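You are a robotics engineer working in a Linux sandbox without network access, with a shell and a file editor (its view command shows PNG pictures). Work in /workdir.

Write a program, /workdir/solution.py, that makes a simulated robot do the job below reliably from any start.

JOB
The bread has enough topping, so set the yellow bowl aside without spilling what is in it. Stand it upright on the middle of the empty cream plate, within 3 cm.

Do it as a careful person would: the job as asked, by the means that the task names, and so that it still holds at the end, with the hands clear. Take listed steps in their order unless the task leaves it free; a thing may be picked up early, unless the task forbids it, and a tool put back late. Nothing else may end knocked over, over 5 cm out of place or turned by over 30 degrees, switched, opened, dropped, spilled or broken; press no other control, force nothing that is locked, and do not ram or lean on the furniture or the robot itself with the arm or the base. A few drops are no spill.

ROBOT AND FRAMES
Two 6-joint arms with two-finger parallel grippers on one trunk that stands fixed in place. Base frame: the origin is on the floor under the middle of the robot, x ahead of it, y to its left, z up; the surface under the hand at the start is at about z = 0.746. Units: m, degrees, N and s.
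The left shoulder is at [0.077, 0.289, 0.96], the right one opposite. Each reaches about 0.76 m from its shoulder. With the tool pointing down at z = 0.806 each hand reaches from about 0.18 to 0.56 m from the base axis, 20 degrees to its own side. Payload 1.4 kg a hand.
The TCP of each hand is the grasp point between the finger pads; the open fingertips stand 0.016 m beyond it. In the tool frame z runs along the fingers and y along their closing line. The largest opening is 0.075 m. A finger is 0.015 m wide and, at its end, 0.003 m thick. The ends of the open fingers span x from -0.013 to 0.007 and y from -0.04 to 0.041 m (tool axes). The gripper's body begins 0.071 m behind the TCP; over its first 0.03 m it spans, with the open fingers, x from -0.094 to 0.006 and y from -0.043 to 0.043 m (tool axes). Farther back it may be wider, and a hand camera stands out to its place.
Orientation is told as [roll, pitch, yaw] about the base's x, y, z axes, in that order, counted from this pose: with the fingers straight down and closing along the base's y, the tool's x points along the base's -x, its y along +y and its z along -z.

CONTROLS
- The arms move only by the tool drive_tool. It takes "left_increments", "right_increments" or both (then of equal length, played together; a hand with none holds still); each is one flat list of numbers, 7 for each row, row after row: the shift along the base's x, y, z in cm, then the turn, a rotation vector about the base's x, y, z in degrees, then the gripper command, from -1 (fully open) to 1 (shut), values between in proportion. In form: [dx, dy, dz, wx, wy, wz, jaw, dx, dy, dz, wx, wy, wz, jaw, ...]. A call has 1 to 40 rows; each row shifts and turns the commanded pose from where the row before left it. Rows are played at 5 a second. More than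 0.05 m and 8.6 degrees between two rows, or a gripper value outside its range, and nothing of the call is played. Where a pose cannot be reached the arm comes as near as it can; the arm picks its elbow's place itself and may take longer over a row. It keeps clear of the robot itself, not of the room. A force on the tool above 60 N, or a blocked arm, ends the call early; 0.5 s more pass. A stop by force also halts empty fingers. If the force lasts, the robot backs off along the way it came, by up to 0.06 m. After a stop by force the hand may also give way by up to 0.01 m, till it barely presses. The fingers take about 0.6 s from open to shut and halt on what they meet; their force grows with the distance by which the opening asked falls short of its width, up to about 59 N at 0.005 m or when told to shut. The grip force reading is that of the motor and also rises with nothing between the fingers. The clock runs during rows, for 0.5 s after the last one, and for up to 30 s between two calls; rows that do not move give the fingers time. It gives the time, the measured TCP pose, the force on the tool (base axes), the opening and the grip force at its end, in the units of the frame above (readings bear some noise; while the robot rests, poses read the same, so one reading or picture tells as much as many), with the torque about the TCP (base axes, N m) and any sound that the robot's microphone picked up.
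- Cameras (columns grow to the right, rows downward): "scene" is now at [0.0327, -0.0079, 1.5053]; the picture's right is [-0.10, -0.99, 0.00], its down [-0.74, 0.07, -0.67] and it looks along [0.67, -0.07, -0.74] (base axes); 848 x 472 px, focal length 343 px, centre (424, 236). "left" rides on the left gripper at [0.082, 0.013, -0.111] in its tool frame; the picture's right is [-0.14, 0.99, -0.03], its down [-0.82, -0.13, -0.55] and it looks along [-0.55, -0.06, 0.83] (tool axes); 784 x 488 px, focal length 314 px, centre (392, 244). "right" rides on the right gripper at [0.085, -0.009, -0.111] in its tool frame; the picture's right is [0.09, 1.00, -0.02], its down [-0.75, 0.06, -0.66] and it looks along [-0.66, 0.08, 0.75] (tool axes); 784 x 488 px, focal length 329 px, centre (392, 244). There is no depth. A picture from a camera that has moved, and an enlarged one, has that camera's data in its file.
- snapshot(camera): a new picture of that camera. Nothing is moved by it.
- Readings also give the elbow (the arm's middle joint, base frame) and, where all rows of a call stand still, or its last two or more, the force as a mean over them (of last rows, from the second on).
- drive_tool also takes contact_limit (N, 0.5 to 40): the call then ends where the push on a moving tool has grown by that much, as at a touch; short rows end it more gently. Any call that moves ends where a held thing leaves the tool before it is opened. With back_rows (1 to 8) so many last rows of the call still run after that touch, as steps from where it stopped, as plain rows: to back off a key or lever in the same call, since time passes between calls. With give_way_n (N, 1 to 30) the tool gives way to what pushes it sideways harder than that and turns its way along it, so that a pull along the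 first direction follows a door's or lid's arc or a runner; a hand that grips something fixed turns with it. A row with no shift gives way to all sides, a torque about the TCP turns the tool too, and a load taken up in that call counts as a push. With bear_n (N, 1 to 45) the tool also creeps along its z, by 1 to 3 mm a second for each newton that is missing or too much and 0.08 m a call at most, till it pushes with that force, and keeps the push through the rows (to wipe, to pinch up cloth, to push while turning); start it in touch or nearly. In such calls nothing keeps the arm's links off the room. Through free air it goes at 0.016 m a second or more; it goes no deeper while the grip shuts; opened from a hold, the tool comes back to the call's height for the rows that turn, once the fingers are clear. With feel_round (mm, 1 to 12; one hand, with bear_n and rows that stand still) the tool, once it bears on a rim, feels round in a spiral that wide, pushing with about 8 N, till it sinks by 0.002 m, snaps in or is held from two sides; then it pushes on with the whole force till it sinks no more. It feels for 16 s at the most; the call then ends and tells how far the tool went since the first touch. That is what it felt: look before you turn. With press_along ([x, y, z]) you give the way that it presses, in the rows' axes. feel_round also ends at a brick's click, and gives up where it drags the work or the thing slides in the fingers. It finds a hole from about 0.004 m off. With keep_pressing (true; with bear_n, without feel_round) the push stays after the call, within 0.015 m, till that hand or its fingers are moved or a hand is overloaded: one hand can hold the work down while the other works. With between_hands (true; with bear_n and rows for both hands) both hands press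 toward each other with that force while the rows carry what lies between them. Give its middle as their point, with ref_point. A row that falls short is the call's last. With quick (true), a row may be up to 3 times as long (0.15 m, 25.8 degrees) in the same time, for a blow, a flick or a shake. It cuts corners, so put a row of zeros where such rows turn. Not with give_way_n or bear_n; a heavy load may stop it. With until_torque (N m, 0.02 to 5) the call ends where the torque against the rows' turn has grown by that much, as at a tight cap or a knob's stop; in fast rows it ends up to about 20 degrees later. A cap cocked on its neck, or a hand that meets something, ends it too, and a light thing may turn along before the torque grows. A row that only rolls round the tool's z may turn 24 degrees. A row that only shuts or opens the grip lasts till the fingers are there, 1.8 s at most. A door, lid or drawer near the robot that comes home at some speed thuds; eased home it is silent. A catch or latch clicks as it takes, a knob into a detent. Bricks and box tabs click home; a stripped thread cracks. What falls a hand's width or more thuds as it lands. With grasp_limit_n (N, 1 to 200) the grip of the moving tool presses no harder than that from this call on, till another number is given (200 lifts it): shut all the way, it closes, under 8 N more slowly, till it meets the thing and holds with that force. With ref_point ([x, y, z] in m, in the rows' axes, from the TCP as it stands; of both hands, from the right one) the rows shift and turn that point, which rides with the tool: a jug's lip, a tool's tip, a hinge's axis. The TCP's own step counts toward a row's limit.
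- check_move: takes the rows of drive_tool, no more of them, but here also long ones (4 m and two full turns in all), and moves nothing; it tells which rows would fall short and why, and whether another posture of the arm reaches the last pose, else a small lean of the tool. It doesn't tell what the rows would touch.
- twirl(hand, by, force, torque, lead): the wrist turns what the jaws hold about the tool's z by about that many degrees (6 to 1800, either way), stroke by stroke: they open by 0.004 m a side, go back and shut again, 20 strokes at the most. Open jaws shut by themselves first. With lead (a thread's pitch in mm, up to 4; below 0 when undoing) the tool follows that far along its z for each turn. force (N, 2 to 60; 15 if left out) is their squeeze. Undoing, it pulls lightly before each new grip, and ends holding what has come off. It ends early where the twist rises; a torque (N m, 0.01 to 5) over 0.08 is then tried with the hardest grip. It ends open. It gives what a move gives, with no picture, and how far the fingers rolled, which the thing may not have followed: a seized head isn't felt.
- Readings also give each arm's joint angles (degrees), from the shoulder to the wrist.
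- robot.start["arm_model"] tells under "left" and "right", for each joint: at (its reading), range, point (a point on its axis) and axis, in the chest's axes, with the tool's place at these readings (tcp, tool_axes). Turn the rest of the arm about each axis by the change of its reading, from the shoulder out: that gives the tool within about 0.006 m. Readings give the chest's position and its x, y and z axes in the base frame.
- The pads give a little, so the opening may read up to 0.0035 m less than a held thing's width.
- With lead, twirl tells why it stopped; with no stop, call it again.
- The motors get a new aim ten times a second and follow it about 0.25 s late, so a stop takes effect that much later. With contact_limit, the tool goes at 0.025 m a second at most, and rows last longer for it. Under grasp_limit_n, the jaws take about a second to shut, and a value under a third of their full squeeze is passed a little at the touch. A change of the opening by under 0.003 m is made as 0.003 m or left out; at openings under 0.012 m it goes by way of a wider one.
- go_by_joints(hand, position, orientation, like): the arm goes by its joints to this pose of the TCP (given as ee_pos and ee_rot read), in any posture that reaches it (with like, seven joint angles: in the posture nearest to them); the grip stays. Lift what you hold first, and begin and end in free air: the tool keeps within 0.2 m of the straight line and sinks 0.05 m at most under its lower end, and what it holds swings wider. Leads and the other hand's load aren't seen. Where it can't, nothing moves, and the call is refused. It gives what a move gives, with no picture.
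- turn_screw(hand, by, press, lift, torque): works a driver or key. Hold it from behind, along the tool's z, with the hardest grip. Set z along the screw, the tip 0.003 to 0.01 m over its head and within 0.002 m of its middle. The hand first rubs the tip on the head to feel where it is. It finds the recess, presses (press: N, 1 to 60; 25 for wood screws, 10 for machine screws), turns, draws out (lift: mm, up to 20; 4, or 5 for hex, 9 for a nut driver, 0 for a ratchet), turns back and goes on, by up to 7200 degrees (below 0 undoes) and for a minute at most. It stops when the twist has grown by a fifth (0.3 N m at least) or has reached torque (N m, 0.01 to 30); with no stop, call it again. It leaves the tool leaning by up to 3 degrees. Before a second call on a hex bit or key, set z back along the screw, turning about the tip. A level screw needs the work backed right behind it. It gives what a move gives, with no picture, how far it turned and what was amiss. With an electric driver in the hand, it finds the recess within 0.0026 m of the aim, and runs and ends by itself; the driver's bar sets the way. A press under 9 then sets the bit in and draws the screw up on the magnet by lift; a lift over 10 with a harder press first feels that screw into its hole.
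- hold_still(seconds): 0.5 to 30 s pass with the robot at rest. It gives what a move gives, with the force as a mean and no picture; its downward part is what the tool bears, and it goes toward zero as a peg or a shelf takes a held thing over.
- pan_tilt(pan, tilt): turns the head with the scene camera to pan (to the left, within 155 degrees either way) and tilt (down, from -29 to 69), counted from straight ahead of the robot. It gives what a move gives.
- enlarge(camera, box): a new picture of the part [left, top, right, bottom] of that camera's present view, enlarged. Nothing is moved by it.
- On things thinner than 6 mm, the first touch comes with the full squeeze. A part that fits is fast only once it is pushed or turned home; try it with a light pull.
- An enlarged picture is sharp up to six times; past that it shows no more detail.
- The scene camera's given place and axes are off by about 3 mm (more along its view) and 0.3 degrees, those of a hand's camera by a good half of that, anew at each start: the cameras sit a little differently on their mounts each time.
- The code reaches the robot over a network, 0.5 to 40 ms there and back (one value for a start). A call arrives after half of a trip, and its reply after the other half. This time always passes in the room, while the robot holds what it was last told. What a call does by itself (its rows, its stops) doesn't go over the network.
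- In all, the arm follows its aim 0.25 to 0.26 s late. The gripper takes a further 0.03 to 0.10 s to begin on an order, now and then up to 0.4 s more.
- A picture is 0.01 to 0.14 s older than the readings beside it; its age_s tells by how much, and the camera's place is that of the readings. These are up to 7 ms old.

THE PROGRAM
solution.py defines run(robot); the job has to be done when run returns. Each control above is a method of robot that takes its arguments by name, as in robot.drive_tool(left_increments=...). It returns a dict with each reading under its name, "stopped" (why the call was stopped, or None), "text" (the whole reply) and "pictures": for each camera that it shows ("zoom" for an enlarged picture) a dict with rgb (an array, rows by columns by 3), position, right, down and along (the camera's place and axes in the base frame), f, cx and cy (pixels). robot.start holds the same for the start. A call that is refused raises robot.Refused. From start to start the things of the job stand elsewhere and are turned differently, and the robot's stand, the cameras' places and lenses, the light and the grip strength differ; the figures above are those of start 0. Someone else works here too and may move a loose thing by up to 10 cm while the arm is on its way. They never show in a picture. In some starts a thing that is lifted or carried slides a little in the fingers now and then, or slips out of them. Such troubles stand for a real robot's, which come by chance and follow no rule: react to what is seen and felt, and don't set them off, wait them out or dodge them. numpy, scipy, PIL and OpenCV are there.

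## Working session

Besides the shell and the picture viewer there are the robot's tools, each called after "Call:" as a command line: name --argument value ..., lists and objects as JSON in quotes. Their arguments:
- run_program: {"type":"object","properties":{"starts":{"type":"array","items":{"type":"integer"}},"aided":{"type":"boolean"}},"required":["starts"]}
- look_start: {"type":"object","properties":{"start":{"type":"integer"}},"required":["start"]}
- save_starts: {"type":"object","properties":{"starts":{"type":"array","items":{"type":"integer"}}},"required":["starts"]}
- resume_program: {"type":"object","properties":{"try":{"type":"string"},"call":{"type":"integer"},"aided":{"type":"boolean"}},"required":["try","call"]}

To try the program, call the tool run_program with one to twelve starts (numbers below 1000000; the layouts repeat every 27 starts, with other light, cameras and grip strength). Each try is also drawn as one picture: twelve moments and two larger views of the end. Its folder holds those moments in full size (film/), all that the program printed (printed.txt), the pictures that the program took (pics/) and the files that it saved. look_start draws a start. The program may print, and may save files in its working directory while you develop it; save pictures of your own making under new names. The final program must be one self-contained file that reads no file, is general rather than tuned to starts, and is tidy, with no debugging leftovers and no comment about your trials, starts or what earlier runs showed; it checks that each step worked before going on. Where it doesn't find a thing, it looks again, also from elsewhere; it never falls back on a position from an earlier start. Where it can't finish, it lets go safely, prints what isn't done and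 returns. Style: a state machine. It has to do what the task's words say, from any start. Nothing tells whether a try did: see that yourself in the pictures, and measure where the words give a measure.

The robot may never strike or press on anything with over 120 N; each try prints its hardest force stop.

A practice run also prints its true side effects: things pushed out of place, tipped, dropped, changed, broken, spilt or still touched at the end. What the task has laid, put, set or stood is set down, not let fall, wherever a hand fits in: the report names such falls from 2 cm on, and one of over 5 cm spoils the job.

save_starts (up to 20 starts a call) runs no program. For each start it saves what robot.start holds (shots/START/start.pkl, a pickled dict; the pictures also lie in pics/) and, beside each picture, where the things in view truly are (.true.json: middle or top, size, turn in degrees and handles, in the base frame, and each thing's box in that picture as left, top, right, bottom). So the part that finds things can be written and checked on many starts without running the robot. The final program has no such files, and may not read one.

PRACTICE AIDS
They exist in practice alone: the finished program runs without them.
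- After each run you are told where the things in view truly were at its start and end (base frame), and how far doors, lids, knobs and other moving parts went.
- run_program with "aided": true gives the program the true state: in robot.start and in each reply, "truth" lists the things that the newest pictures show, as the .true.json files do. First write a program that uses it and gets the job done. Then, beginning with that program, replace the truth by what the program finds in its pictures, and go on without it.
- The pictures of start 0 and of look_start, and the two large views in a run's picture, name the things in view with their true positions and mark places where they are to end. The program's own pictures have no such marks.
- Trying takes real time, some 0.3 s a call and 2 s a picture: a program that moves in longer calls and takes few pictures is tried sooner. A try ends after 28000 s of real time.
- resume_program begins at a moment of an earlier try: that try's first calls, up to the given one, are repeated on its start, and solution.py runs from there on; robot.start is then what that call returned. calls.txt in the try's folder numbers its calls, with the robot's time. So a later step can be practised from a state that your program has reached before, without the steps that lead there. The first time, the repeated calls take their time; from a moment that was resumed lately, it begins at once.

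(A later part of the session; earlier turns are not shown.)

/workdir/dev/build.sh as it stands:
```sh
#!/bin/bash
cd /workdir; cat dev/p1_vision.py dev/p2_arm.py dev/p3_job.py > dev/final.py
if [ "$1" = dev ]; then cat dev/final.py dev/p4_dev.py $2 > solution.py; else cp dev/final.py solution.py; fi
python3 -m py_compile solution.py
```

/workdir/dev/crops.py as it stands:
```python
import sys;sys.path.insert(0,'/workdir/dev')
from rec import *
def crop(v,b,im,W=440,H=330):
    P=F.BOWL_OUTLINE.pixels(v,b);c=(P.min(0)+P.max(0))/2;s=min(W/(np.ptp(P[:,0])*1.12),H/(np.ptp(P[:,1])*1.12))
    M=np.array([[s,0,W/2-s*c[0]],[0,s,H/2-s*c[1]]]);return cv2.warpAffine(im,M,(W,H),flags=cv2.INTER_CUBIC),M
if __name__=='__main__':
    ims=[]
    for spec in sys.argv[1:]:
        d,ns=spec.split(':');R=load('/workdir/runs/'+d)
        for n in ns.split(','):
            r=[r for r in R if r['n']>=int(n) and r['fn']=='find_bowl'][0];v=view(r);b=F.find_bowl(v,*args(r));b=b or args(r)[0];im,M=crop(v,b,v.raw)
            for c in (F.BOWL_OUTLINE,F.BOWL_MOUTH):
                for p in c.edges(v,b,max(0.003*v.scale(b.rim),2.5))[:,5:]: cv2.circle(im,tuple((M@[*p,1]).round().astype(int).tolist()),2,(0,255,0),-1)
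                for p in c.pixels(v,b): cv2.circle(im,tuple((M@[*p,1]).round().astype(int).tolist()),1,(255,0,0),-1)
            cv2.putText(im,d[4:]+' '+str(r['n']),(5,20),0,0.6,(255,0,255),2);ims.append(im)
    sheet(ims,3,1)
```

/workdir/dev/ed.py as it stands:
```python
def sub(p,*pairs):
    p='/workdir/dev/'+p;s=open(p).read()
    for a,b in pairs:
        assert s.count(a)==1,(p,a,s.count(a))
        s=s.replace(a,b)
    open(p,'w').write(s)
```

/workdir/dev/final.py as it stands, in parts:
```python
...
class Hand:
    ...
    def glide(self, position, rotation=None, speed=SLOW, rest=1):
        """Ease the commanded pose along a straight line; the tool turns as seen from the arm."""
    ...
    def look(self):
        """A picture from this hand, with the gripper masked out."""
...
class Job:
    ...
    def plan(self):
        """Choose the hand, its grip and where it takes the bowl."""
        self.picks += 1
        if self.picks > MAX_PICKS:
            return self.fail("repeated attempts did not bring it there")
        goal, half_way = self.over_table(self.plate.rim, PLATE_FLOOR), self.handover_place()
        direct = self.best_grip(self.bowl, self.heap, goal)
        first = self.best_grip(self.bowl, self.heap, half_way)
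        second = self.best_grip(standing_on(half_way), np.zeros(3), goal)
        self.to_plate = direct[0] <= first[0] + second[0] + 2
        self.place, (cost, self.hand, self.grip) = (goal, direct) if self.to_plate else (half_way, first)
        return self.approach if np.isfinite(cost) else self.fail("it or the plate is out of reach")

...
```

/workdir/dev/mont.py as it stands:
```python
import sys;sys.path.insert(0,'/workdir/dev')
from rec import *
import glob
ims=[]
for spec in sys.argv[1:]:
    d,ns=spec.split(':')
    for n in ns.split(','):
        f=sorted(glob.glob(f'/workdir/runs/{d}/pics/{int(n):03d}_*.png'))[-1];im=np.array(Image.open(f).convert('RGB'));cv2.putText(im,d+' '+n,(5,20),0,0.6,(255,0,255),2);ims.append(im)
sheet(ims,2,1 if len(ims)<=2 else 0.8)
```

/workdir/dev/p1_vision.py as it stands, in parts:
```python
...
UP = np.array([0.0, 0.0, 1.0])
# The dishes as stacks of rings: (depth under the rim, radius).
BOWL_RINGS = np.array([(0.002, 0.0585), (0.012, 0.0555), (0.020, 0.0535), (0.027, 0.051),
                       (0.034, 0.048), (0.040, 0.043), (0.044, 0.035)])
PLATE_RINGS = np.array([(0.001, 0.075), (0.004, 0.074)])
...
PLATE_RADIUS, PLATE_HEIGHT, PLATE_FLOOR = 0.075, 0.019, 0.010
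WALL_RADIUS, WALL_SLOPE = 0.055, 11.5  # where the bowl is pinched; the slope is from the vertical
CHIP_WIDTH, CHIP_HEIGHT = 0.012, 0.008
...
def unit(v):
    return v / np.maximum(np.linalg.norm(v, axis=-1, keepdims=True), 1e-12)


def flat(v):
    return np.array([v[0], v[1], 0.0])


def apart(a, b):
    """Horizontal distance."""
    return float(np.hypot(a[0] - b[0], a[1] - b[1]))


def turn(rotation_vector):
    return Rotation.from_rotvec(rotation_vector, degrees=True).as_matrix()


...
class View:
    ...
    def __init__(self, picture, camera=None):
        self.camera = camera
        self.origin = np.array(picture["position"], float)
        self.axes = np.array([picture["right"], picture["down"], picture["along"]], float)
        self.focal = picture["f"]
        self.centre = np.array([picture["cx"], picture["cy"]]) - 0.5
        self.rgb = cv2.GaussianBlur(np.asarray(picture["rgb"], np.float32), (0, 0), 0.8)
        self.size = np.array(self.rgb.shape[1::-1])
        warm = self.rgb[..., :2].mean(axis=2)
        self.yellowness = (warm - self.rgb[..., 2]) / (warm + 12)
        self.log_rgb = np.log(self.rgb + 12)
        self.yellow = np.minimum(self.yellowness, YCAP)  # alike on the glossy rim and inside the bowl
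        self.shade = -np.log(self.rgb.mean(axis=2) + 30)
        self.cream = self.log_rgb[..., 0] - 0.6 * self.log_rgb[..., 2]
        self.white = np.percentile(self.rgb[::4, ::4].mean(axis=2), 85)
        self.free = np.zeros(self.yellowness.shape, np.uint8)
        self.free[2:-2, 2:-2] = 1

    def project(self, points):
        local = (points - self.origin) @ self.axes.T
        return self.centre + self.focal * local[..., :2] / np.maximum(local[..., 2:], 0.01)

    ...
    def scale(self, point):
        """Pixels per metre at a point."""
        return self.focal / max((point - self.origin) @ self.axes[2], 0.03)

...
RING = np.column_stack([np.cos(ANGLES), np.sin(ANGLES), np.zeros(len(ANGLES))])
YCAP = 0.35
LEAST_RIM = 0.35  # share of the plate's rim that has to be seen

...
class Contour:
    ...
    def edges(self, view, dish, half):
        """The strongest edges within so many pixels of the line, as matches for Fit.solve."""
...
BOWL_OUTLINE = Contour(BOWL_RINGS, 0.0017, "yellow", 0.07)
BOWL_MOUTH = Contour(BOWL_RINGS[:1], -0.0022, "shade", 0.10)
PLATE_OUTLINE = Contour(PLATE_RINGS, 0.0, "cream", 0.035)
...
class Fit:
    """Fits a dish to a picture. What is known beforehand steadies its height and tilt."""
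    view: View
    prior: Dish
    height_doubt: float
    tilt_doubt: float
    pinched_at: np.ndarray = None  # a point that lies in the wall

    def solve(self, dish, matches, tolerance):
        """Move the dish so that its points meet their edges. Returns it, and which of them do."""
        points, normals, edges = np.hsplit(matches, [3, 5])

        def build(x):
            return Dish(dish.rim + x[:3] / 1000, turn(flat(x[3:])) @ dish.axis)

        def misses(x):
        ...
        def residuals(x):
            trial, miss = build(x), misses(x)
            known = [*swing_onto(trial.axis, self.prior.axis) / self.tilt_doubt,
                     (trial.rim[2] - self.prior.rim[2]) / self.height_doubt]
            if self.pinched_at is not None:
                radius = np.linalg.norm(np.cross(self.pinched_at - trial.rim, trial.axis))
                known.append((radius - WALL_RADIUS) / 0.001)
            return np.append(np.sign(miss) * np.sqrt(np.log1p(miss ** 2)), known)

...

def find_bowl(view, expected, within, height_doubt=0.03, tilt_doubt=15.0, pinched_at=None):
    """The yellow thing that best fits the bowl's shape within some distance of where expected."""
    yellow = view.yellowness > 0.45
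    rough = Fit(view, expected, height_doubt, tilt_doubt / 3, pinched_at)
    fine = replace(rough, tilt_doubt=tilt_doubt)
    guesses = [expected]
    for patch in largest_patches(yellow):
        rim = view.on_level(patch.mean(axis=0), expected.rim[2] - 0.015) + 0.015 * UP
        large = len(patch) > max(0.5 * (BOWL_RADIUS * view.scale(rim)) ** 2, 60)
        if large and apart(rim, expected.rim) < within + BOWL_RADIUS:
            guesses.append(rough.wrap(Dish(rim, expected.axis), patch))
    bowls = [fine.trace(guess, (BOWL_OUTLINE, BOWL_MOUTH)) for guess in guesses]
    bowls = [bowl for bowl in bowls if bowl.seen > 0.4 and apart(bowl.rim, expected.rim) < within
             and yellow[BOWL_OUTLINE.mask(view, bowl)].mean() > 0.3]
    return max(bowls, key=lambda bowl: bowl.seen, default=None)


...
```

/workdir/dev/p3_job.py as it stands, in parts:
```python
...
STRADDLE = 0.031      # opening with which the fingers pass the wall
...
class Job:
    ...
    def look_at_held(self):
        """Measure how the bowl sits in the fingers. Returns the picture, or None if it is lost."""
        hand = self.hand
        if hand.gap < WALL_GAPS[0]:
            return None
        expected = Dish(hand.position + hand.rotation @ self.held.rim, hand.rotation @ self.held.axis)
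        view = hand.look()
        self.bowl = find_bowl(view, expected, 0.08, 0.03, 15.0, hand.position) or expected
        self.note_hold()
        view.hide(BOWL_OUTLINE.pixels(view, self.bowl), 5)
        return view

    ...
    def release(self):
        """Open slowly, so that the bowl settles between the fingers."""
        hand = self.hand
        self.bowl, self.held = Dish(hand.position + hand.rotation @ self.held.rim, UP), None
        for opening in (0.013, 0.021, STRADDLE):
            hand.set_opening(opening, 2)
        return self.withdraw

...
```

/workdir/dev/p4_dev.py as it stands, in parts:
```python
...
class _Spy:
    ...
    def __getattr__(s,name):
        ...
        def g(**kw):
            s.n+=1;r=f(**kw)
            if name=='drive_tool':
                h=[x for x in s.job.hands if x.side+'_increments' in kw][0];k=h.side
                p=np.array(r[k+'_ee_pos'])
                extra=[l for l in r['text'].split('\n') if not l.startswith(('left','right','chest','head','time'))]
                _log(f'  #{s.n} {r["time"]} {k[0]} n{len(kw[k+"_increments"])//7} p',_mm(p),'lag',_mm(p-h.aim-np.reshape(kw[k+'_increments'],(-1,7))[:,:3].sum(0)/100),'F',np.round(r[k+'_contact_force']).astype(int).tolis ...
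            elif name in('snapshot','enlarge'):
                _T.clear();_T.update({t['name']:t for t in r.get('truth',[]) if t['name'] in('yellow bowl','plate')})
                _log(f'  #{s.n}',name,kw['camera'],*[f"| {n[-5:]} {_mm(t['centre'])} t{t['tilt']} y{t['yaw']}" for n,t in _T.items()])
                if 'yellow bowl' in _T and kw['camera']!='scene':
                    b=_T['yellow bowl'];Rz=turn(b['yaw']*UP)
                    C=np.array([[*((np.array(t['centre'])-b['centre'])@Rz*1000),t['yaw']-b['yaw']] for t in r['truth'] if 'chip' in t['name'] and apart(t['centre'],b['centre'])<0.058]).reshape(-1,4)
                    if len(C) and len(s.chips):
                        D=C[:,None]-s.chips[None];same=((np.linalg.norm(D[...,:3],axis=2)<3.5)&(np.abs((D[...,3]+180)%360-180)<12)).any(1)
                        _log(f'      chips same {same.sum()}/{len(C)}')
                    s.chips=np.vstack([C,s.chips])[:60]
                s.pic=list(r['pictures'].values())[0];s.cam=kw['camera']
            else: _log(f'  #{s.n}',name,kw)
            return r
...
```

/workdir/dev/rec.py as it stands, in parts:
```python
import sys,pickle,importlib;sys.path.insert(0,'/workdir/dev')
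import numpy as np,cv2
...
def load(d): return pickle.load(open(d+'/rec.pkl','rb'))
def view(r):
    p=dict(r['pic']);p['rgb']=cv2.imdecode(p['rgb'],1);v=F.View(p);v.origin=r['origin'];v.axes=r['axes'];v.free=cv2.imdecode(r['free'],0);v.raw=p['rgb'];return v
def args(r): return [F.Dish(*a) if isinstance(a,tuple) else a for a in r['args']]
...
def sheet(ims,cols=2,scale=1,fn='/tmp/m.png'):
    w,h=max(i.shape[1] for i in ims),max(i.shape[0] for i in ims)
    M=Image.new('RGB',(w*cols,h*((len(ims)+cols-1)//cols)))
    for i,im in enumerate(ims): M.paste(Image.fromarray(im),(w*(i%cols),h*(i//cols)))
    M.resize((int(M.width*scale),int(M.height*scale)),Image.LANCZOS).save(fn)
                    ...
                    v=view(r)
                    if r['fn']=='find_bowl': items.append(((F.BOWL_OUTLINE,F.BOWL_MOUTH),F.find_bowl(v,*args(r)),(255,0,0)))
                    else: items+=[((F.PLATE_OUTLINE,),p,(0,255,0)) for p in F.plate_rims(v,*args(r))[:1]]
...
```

```bash
cd /workdir && cat > dev/calib.py <<'E'
import sys,glob,os;sys.path.insert(0,'/workdir/dev')
from rec import *
exec(sys.argv[1],vars(F))
rows=[]
for d in sorted(glob.glob('/workdir/runs/02[56]*')):
    for i,r in enumerate(load(d)):
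        if r['fn']=='find_bowl' and (r['state'] in('approach','pinch') or r['pic']['f']>600):
            v=view(r);b=F.find_bowl(v,*args(r)[:4])
            for k,c in enumerate((F.BOWL_OUTLINE,F.BOWL_MOUTH)):
                m=c.edges(v,b,max(0.003*v.scale(b.rim),2.5));P=m[:,:3]
                res=((m[:,5:]-v.project(P))*m[:,3:5]).sum(1)/v.focal*((P-v.origin)@v.axes[2])*1000
                rows+=[(r['cam']=='scene',k,dd,x) for dd,x in zip((b.rim-P)@b.axis*1000,res)]
A=np.array(rows)
for sc in (0,1):
    a=A[A[:,0]==sc];print('scene' if sc else 'hand','mouth',np.median(a[a[:,1]==1,3]).round(2));a=a[a[:,1]==0]
    print([(lo,int(q.sum()),float(np.median(a[q,3]).round(2))) for lo,hi in zip([-1,1,2,4,8,14,20,26,32,38,42],[1,2,4,8,14,20,26,32,38,42,50]) for q in [(a[:,2]>=lo)&(a[:,2]<hi)] if q.any()])
E
S='R=np.array([(0.002, 0.059), (0.012, 0.056), (0.020, 0.054), (0.027, 0.0515),(0.034, 0.0485), (0.040, 0.0435), (0.044, 0.035)]);BOWL_OUTLINE=Contour(R,0.0017,"yellow",0.07);BOWL_MOUTH=Contour(R[:1],-0.002,"shade",0.1)'
python3 dev/calib.py "$S" & python3 dev/calib.py "$S;YCAP=0.25"; wait
```

```text
hand mouth 0.01
[(-1, 2965, -0.01), (1, 867, -0.06), (2, 497, 0.04), (4, 194, -0.05), (8, 268, 0.09), (14, 268, 0.36), (20, 408, 0.5), (26, 403, 0.71), (32, 1785, -0.17), (38, 560, -0.24)]
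scene mouth -0.02
[(-1, 678, -0.03), (1, 1313, -0.01), (2, 445, 0.51), (4, 55, 0.55), (8, 72, 0.52), (14, 76, 0.26), (20, 215, 0.23), (26, 205, 0.24), (32, 895, -0.3), (38, 6, -0.3)]
hand mouth -0.0
[(-1, 2953, 0.0), (1, 864, -0.08), (2, 495, 0.05), (4, 193, 0.02), (8, 266, 0.12), (14, 271, 0.32), (20, 403, 0.46), (26, 402, 0.64), (32, 1782, -0.08), (38, 557, -0.17)]
scene mouth -0.05
[(-1, 704, -0.03), (1, 1287, -0.02), (2, 435, 0.32), (4, 54, 0.52), (8, 77, 0.51), (14, 76, 0.48), (20, 205, 0.25), (26, 199, 0.25), (32, 818, -0.28), (38, 9, -0.32)]
```

```bash
cd /workdir && python3 - <<'E'
import sys;sys.path.insert(0,'dev')
from ed import sub
sub('p1_vision.py',('''BOWL_RINGS = np.array([(0.002, 0.0585), (0.012, 0.0555), (0.020, 0.0535), (0.027, 0.051),
                       (0.034, 0.048), (0.040, 0.043), (0.044, 0.035)])''','''BOWL_RINGS = np.array([(0.002, 0.059), (0.012, 0.0563), (0.020, 0.0548), (0.027, 0.0523),
                       (0.034, 0.0481), (0.040, 0.0428), (0.044, 0.035)])'''),("-0.0022,","-0.002,"),
("np.minimum(self.yellowness, YCAP)","np.minimum(self.yellowness, 0.33)"),("YCAP = 0.35\n",""))
E
dev/build.sh dev; python3 dev/evalfit.py '025*,026*' ''; python3 dev/evalalign.py '026*' | grep -v "^   "; python3 dev/crops.py 026_start10:15,47 026_start27:11,42 026_start35:44 026_start11:5
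```

```text
==  none [] time 0.06
   wide 44 err [7.92, 17.53] seen [0.72] ratio [0.72, 0.79, 0.98]
       []
   zoom 44 err [6.55, 10.71] seen [0.89] ratio [0.89, 0.9, 0.96] tilt [0.37, 0.79] along [-9.82, -2.65, 9.4]
       []
   approach 78 err [8.07, 28.11] seen [0.68] ratio [0.76, 0.83, 0.95]
       []
   held 137 err [7.54, 25.78] seen [0.57] ratio [0.75, 0.87, 0.97] rad [49.03, 50.31, 53.14, 57.41, 58.88] dev [0.51, 1.37, 6.1] ax [0.13, 1.39, 5.25]
       []
   withdraw 26 err [7.57, 14.26] seen [0.69] ratio [0.78, 0.78, 0.87]
       []
alignhand 12 true [0.   0.   0.26] false [0.   0.24 0.3 ] err [ 2.8  9.1 10.5] ratio [0.  0.  0.8]
alignzoom 12 true [0.   0.27 0.56] false [0.12 0.41 0.59] err [4.2 7.7 7.7] ratio [0.   0.42 0.91]
surveywide 29 true [0.   0.   0.76] false [0.29 0.45 0.53] err [ 5.1 10.  10.7] ratio [0.   0.   0.76]
surveyzoom 29 true [0.6  0.6  0.94] false [0.   0.1  0.16] err [4.7 8.  9. ] ratio [0.81 0.92 0.98]
```

View /tmp/m.png

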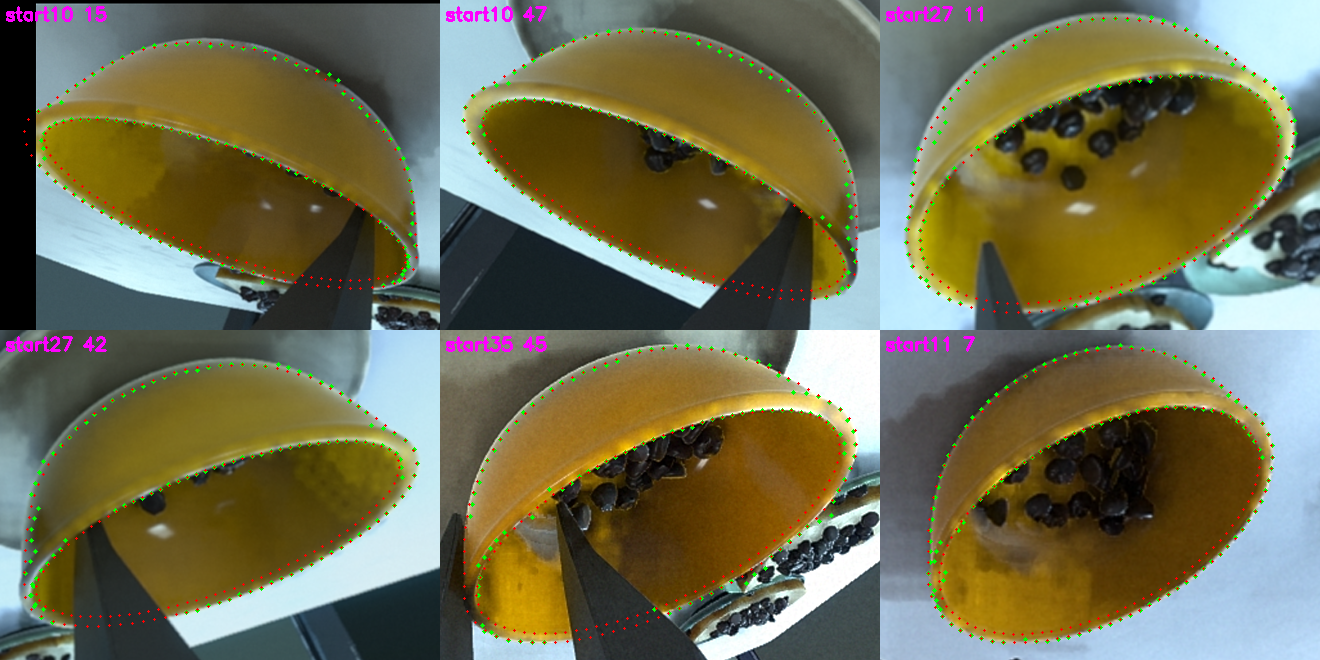

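```bash
cd /workdir && grep -A24 ^LOWER runs/026_start35/log.txt | cut -c1-130; grep -A7 ^WITHDRAW runs/026_start35/log.txt | cut -c1-130;  grep -E "snapshot|enlarge|find_bowl|plate_rims|PLAN " runs/026_start11/log.txt | cut -c1-110 | head -36
```

```text
LOWER
  #31 47.4 l n4 p [504, 154, 814] lag [-5, 0, -1] F [-4, 1, 0] gap 0.0053 26.2 q [100, 21, 73, -66] 
  #32 snapshot left |  bowl [560, 155, 799] t1 y65.0 | plate [561, 158, 761] t0 y154.0
      chips same 13/14
      find_bowl [560, 150, 829] t1.9 s0.51/0.68
  #33 48.5 l n1 p [510, 155, 812] lag [-5, -1, -1] F [-9, 2, 0] gap 0.0053 25.3 q [99, 21, 73, -67] 
   HELD [-9, 57, 2] [-0.39  0.22 -0.89] depth 14.7
TOUCH_DOWN
  #34 49.2 l n1 p [510, 155, 808] lag [-5, -1, -1] F [-5, 0, 0] gap 0.0053 26.6 q [99, 21, 73, -67] 
  #35 50.0 l n1 p [511, 154, 808] lag [-5, -1, 1] F [-3, 0, 0] gap 0.0053 26.2 q [99, 21, 73, -67] 
  #36 50.7 l n1 p [511, 155, 804] lag [-4, -1, 1] F [-2, 0, 1] gap 0.0053 25.9 q [99, 21, 73, -67] 
  #37 51.4 l n1 p [513, 154, 804] lag [-2, -2, 3] F [-1, 0, 1] gap 0.0053 26.3 q [99, 20, 73, -67] 
  #38 52.1 l n1 p [515, 154, 802] lag [0, -2, 5] F [0, -1, 2] gap 0.0053 26.0 q [99, 19, 73, -67] 
  #39 52.8 l n1 p [517, 153, 802] lag [2, -3, 7] F [0, 0, 2] gap 0.0053 26.2 q [99, 18, 73, -67] 
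  #40 53.6 l n1 p [518, 153, 802] lag [3, -3, 10] F [-2, 0, 3] gap 0.0053 26.5 q [99, 18, 73, -67] 
  #41 54.3 l n1 p [518, 153, 802] lag [3, -3, 4] F [-2, 0, 0] gap 0.0053 26.3 q [99, 18, 73, -67] 
   HELD [-9, 57, 2] [-0.39  0.22 -0.89] depth 14.7
RELEASE
  #42 55.4 l n2 p [519, 152, 802] lag [3, -3, 4] F [-1, 0, 1] gap 0.0133 0.0 q [99, 18, 73, -67] 
  #43 56.5 l n2 p [519, 152, 803] lag [3, -3, 4] F [-4, 1, 2] gap 0.0211 0.0 q [99, 18, 73, -67] 
  #44 57.6 l n2 p [520, 152, 804] lag [5, -3, 5] F [1, 0, 1] gap 0.031 0.0 q [99, 18, 73, -67] 
WITHDRAW
  #45 snapshot left |  bowl [565, 152, 789] t4 y65.0 | plate [561, 158, 761] t0 y154.0
      chips same 12/14
      find_bowl [565, 149, 820] t3.0 s0.74/0.81
WITHDRAW
  #45 snapshot left |  bowl [565, 152, 789] t4 y65.0 | plate [561, 158, 761] t0 y154.0
      chips same 12/14
      find_bowl [565, 149, 820] t3.0 s0.74/0.81
  #46 59.1 l n3 p [511, 155, 810] lag [0, -1, -7] F [4, 0, -2] gap 0.0313 0.3 q [99, 21, 73, -67] 
  #47 60.5 l n4 p [504, 163, 835] lag [1, -3, -6] F [3, -2, -2] gap 0.0313 0.1 q [100, 25, 73, -67] 
  #48 61.6 l n3 p [502, 165, 875] lag [-1, -1, -9] F [0, 0, -2] gap 0.0313 0.0 q [96, 33, 73, -67] 
SURVEY
  #3 snapshot scene |  bowl [515, -135, 783] t0 y15.0 | plate [531, 130, 768] t0 y-71.0
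      find_bowl [526, -129, 793] t6.1 s0.83/1.00
  #4 enlarge scene |  bowl [515, -135, 783] t0 y15.0 | plate [531, 130, 768] t0 y-71.0
      find_bowl [520, -130, 802] t1.3 s0.88/1.00
      plate_rims [539, 137, 763] t3.1 s0.88/1.00
  #5 enlarge scene |  bowl [515, -135, 783] t0 y15.0 | plate [531, 130, 768] t0 y-71.0
      plate_rims [533, 136, 777] t0.4 s0.96/1.00
   PLAN left Grip(side=1, around=30, swing=28) place [533, 136, 765] True table 0.7549 heap [12, -5, 0]
  #7 snapshot left |  bowl [515, -135, 783] t0 y15.0 | plate [531, 130, 768] t0 y-71.0
      find_bowl [519, -130, 792] t3.6 s0.88/1.00
  #10 snapshot left |  bowl [515, -135, 783] t0 y15.0 | plate [531, 130, 768] t0 y-71.0
      find_bowl [522, -132, 800] t0.2 s0.86/0.94
  #13 snapshot left |  bowl [515, -135, 783] t0 y15.0 | plate [531, 130, 768] t0 y-71.0
      find_bowl [522, -128, 803] t0.3 s0.89/0.96
  #20 snapshot left |  bowl [513, -136, 784] t2 y14.0 | plate [531, 130, 768] t0 y-71.0
      find_bowl [521, -129, 804] t2.2 s0.60/0.68
  #23 snapshot left |  bowl [507, -129, 812] t2 y14.0 | plate [531, 130, 768] t0 y-71.0
      find_bowl [515, -124, 831] t2.1 s0.69/0.69
  #25 snapshot left |  bowl [510, 5, 817] t2 y23.0 | plate [531, 130, 768] t0 y-71.0
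      find_bowl [520, 7, 832] t1.7 s0.60/0.69
  #27 snapshot left |  bowl [522, 135, 819] t2 y36.0 | plate [755, -66, 768] t0 y-92.0
      find_bowl [532, 131, 829] t3.4 s0.49/0.71
  #28 snapshot left |  bowl [522, 135, 819] t2 y36.0 | plate [755, -66, 768] t0 y-92.0
      find_bowl [532, 131, 829] t3.5 s0.52/0.71
  #29 snapshot scene |  bowl [522, 135, 819] t2 y36.0 | plate [755, -66, 768] t0 y-92.0
  #30 enlarge scene |  bowl [522, 135, 819] t2 y36.0 | plate [755, -66, 768] t0 y-92.0
      plate_rims [533, 135, 777] t0.5 s0.63/0.67
      plate_rims [537, 132, 768] t0.2 s0.36/0.47
  #32 snapshot left |  bowl [519, 141, 815] t6 y36.0 | plate [531, 130, 768] t0 y-71.0
      find_bowl [529, 138, 825] t0.3 s0.50/0.71
  #48 snapshot left |  bowl [533, 135, 794] t0 y36.0 | plate [531, 130, 768] t0 y-71.0
      find_bowl [539, 135, 810] t0.5 s0.88/0.96
  #53 snapshot scene |  bowl [533, 135, 794] t0 y36.0 | plate [531, 130, 768] t0 y-71.0
      find_bowl [544, 146, 800] t5.7 s0.84/1.00
  #54 enlarge scene |  bowl [533, 135, 794] t0 y36.0 | plate [531, 130, 768] t0 y-71.0
      find_bowl [540, 142, 812] t1.1 s0.90/1.00
```

```bash
cd /workdir && ls runs/026_start10/pics/*.png | xargs -n1 basename | tr '\n' ' '; python3 dev/mont.py 026_start10:23,25,27,52
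```

```text
000_left.png 000_right.png 000_scene.png 005_scene.png 006_zoom.png 007_zoom.png 010_left.png 014_left.png 018_left.png 024_left.png 027_left.png 030_left.png 032_left.png 034_left.png 035_left.png 037_scene.png 038_zoom.png 040_left.png 055_left.png 062_scene.png 063_zoom.png 064_zoom.png Traceback (most recent call last):
  File "/workdir/dev/mont.py", line 8, in <module>
    f=sorted(glob.glob(f'/workdir/runs/{d}/pics/{int(n):03d}_*.png'))[-1];im=np.array(Image.open(f).convert('RGB'));cv2.putText(im,d+' '+n,(5,20),0,0.6,(255,0,255),2);ims.append(im)
      ~~~~~~~~~~~~~~~~~~~~~~~~~~~~~~~~~~~~~~~~~~~~~~~~~~~~~~~~~~~~~~~^^^^
IndexError: list index out of range
```

View /tmp/m.png

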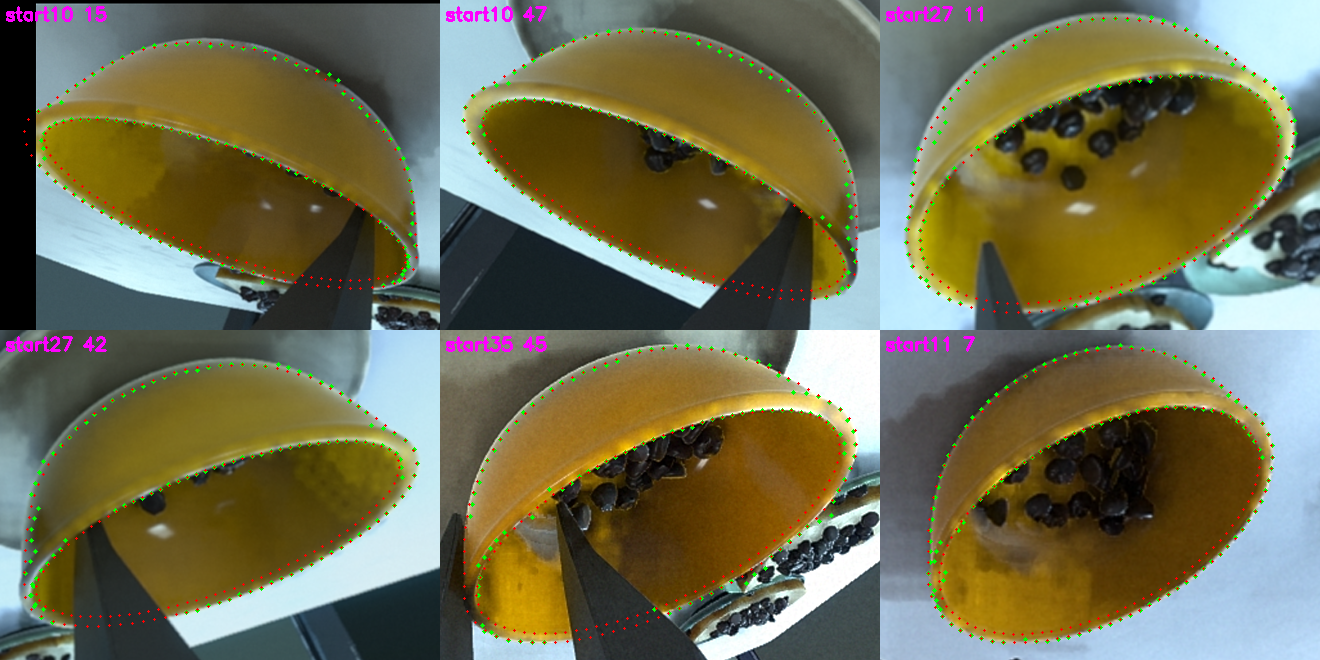

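```bash
cd /workdir && python3 dev/mont.py 026_start10:5,62
```

```text
(no output)
```

View /tmp/m.png

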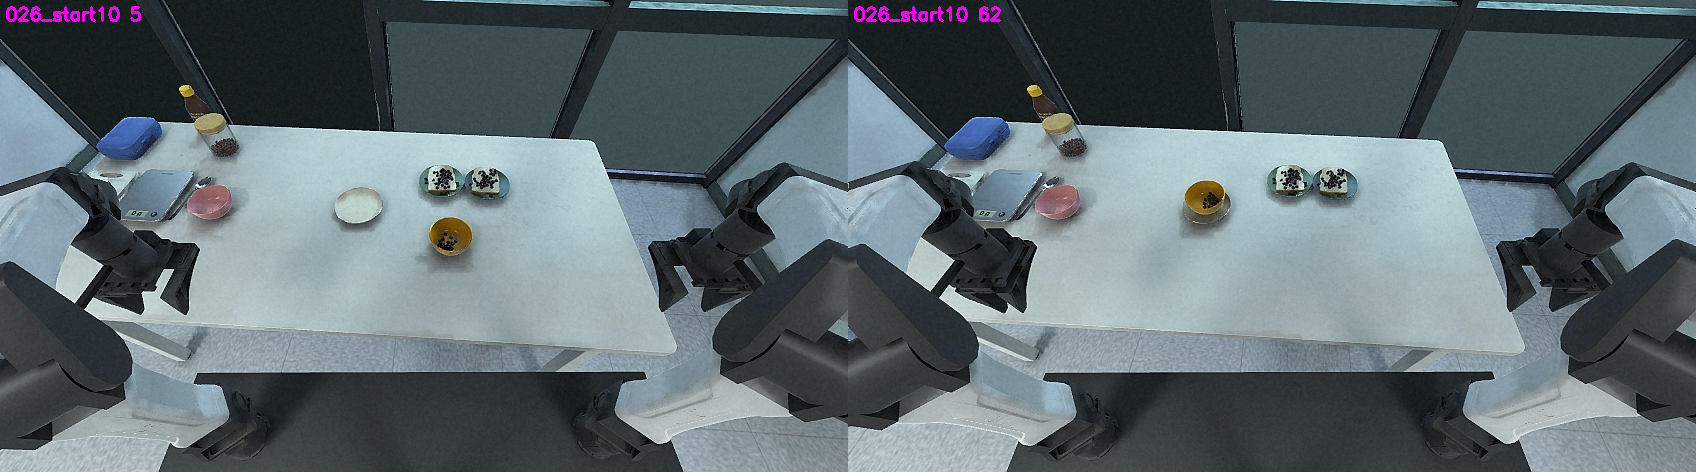

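```bash
cd /workdir && ls runs/026_start10/film | tr '\n' ' '; python3 - <<'E'
import sys;sys.path.insert(0,'dev')
from rec import *
a,b=[np.array(Image.open(f'runs/026_start10/pics/{n}_scene.png').convert('RGB')) for n in('005','062')]
d=np.clip(128+2*(cv2.GaussianBlur(b.astype(float),(0,0),.8)-cv2.GaussianBlur(a.astype(float),(0,0),.8)),0,255).astype(np.uint8)
z=lambda im:cv2.resize(im[130:240,310:530],None,fx=3.8,fy=3.8,interpolation=cv2.INTER_CUBIC)
sheet([d,np.array(Image.open('runs/026_start10/pics/063_zoom.png').convert('RGB')),z(a),z(b)],2,0.8)
E
```

```text
00_0s.png 01_7s.png 02_20s.png 03_26s.png 04_32s.png 05_39s.png 06_44s.png 07_50s.png 08_55s.png 09_60s.png 10_68s.png 11_69s.png 
```

View /tmp/m.png

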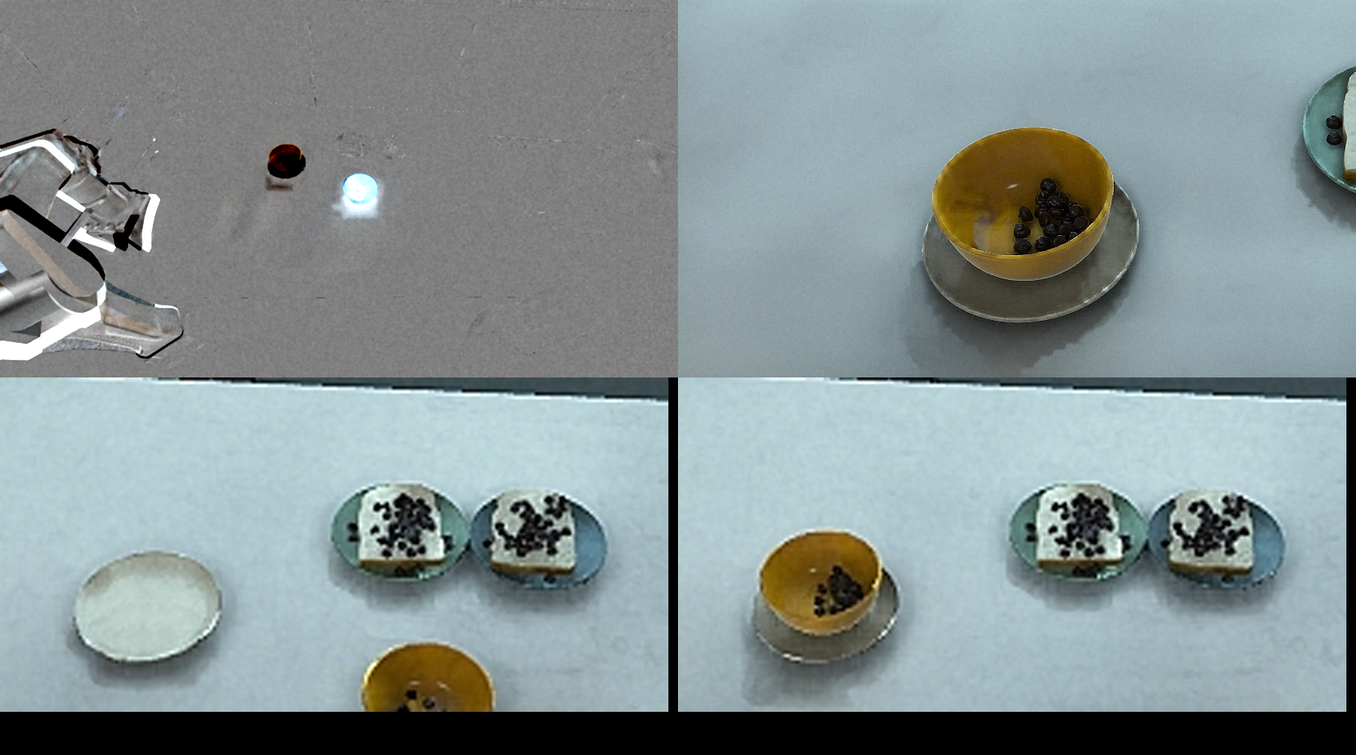

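View /workdir/runs/026_start10/film.png

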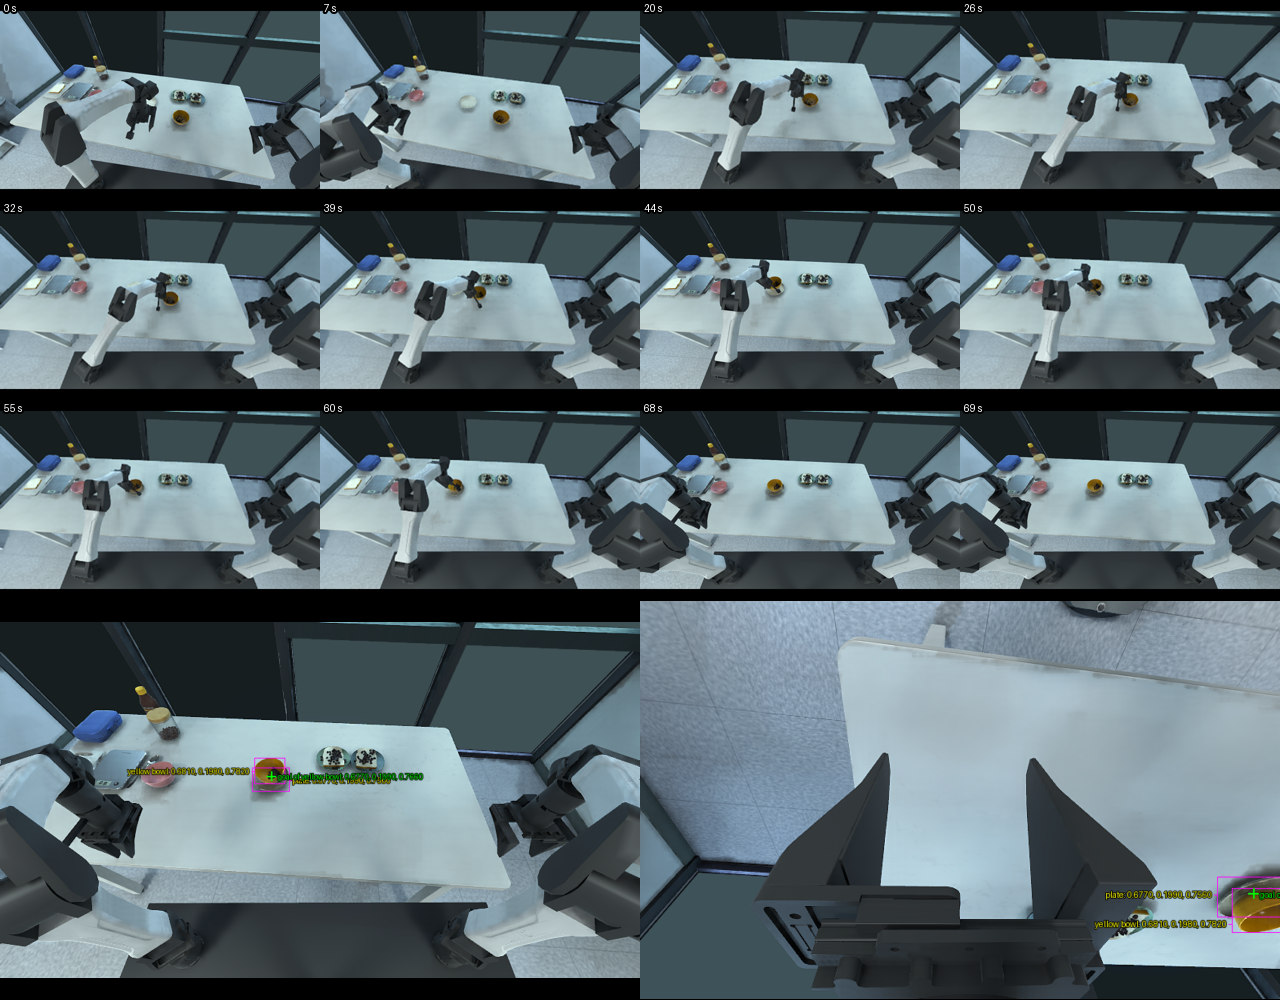

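```bash
cd /workdir && python3 - <<'E'
import sys;sys.path.insert(0,'dev')
from ed import sub
sub('p1_vision.py',('''    pinched_at: np.ndarray = None  # a point that lies in the wall
''',''),('''            if self.pinched_at is not None:
                radius = np.linalg.norm(np.cross(self.pinched_at - trial.rim, trial.axis))
                known.append((radius - WALL_RADIUS) / 0.001)
''',''),(", tilt_doubt=15.0, pinched_at=None):",", tilt_doubt=15.0):"),("tilt_doubt / 3, pinched_at)","tilt_doubt / 3)"),("WALL_RADIUS, WALL_SLOPE = 0.055,","WALL_RADIUS, WALL_SLOPE = 0.054,"))
sub('p3_job.py',("find_bowl(view, expected, 0.08, 0.03, 15.0, hand.position)","find_bowl(view, expected, 0.08)"),("for opening in (0.013, 0.021, STRADDLE):","for opening in (0.013, 0.023):"))
sub('p4_dev.py',("if t['name'] in('yellow bowl','plate')})","if t['name']=='yellow bowl' or (t['name']=='plate' and s.job.plate is not None and apart(t['centre'],s.job.plate.rim)<0.12)})"),
("                    if len(C) and len(s.chips):","                    _REC.append(dict(fn='chips',n=s.n,state=s.state,C=C,out=[t['centre'] for t in r['truth'] if 'chip' in t['name'] and apart(t['centre'],b['centre'])>=0.058]))\n                    if len(C) and len(s.chips):"))
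E
cat > dev/hook_tilt.py <<'E'

def _hook(job,spy):
    al=job.lower;done=[]
    def lower():
        h=job.hand
        if not done:
            done.append(1)
            p,R=h.aim.copy(),h.aim_rotation@h.skew
            out=unit(flat(job.bowl.rim-h.position));ax=np.cross(out,UP)
            h.glide(p+0.06*UP,R)
            h.glide(p+0.07*UP,turn(25*ax)@R)
            for a in (35,42,48): h.glide(p+0.07*UP,turn(a*ax)@R,rest=3)
            h.look()
            h.glide(p+0.06*UP,R);h.glide(p,R);job.look_at_held()
        return al()
    job.lower=lower
E
dev/build.sh dev dev/hook_tilt.py
```

```text
(no output)
```

Call:
run_program --starts '[13,7]' --aided true

```text
start 13: the program ran to its end; ended at 80 s after 61 calls; force stops 0; side effects: chip bowl was pushed out of place; picture: runs/027_start13/film.png
truly, at the start (base frame, m): yellow bowl middle [0.437, -0.121, 0.769], turned -6.0 degrees; plate middle [0.588, 0.194, 0.754], turned 48.0 degrees; chocolate chip middle [0.406, -0.121, 0.754], turned 50.0 degrees; chocolate chip middle [0.454, -0.15, 0.767], turned 58.0 degrees; chocolate chip middle [0.443, -0.159, 0.761], turned -43.0 degrees; chocolate chip middle [0.447, -0.144, 0.763], turned 150.0 degrees; chocolate chip middle [0.423, -0.146, 0.754], turned 34.0 degrees; chocolate chip middle [0.42, -0.135, 0.754], turned 59.0 degrees; chocolate chip middle [0.442, -0.151, 0.758], turned 66.0 degrees; chocolate chip middle [0.434, -0.149, 0.754], turned -102.0 degrees; chocolate chip middle [0.421, -0.11, 0.753], turned -6.0 degrees; chocolate chip middle [0.449, -0.153, 0.755], turned -125.0 degrees; chocolate chip middle [0.435, -0.125, 0.753], turned -95.0 degrees; chocolate chip middle [0.446, -0.132, 0.753], turned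 52.0 degrees; chocolate chip middle [0.448, -0.14, 0.753], turned -46.0 degrees; chocolate chip middle [0.443, -0.115, 0.753], turned -10.0 degrees
truly, at the end (base frame, m): yellow bowl middle [0.593, 0.183, 0.779], turned 16.0 degrees; plate middle [0.591, 0.193, 0.754], turned 48.0 degrees
The bowl stands 34.8 cm from the plate's middle.
The bowl stands 1.0 cm from the plate's middle.
Done: the bowl stands upright on the middle of the plate.

start 7: the program ran to its end; ended at 125 s after 99 calls; force stops 0; side effects: none; picture: runs/027_start7/film.png
truly, at the start (base frame, m): yellow bowl middle [0.524, -0.278, 0.773], turned -135.0 degrees; plate middle [0.638, 0.091, 0.758], turned 76.0 degrees; chocolate chip middle [0.537, -0.29, 0.758], turned 166.0 degrees; chocolate chip middle [0.512, -0.251, 0.758], turned -95.0 degrees; chocolate chip middle [0.523, -0.255, 0.758], turned -70.0 degrees
truly, at the end (base frame, m): yellow bowl middle [0.638, 0.089, 0.784], turned -125.0 degrees; plate middle [0.638, 0.091, 0.758], turned 76.0 degrees; pink bowl middle [0.608, 0.584, 0.773], turned -76.0 degrees
The bowl stands 38.5 cm from the plate's middle.
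The bowl stands 26.8 cm from the plate's middle.
The bowl stands 0.5 cm from the plate's middle.
Done: the bowl stands upright on the middle of the plate.
```

```bash
cd /workdir && for s in 13 7; do ls runs/027_start$s/pics/*.png | xargs -n1 basename | tr '\n' ' '; echo; done; python3 - <<'E'
import sys,glob;sys.path.insert(0,'dev')
from rec import *
for s in (13,7):
    print([(r['n'],len(r['C']),r['C'][:,:2].mean(0).round().tolist(),[c for c in r['out'] if c[0]<0.68]) for r in load(f'runs/027_start{s}') if r['fn']=='chips'])
P=sorted(glob.glob('runs/027_start13/pics/*.png'));L=[p for p in P if 'left' in p];Z=[p for p in P if 'zoom' in p];S=[p for p in P if 'scene' in p]
sheet([np.array(Image.open(p).convert('RGB')) for p in (Z[0],L[-4],Z[-2],S[-1])],2,0.8)
E
```

```text
000_left.png 000_right.png 000_scene.png 006_scene.png 007_zoom.png 008_zoom.png 011_left.png 014_left.png 018_left.png 024_left.png 027_left.png 030_left.png 032_left.png 034_left.png 035_left.png 036_scene.png 037_zoom.png 044_left.png 048_left.png 050_left.png 064_left.png 070_scene.png 071_zoom.png 072_zoom.png 
000_left.png 000_right.png 000_scene.png 005_scene.png 006_zoom.png 007_zoom.png 010_right.png 013_right.png 015_right.png 024_right.png 026_right.png 029_right.png 031_right.png 038_right.png 042_right.png 044_right.png 057_right.png 063_scene.png 064_zoom.png 065_zoom.png 068_left.png 071_left.png 075_left.png 079_left.png 083_left.png 085_left.png 089_left.png 090_left.png 091_scene.png 092_zoom.png 094_left.png 107_left.png 114_scene.png 115_zoom.png 116_zoom.png 
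[(8, 14, [3.0, -9.0], []), (11, 14, [1.0, -9.0], []), (14, 14, [1.0, -9.0], []), (19, 14, [0.0, -6.0], []), (22, 14, [-1.0, -7.0], []), (24, 14, [9.0, -7.0], []), (26, 14, [8.0, -7.0], []), (28, 14, [6.0, -10.0], []), (29, 14, [6.0, -10.0], []), (37, 14, [-13.0, 4.0], []), (40, 14, [-30.0, 8.0], []), (42, 14, [-31.0, 8.0], []), (54, 14, [-31.0, 7.0], [])]
[(8, 14, [15.0, -13.0], []), (11, 14, [13.0, -11.0], []), (13, 14, [2.0, -13.0], []), (20, 12, [-3.0, -10.0], []), (22, 11, [-4.0, -9.0], []), (24, 11, [-4.0, -9.0], []), (26, 11, [-4.0, -9.0], []), (32, 4, [-7.0, 7.0], []), (35, 2, [6.0, 33.0], []), (37, 2, [6.0, 34.0], []), (48, 2, [2.0, 29.0], []), (57, 14, [23.0, 8.0], []), (60, 14, [23.0, 8.0], []), (63, 10, [11.0, 18.0], []), (67, 13, [9.0, 17.0], []), (70, 13, [9.0, 16.0], []), (72, 13, [9.0, 16.0], []), (75, 12, [8.0, 18.0], []), (76, 12, [8.0, 18.0], []), (80, 14, [19.0, 8.0], []), (92, 14, [19.0, 8.0], [])]
```

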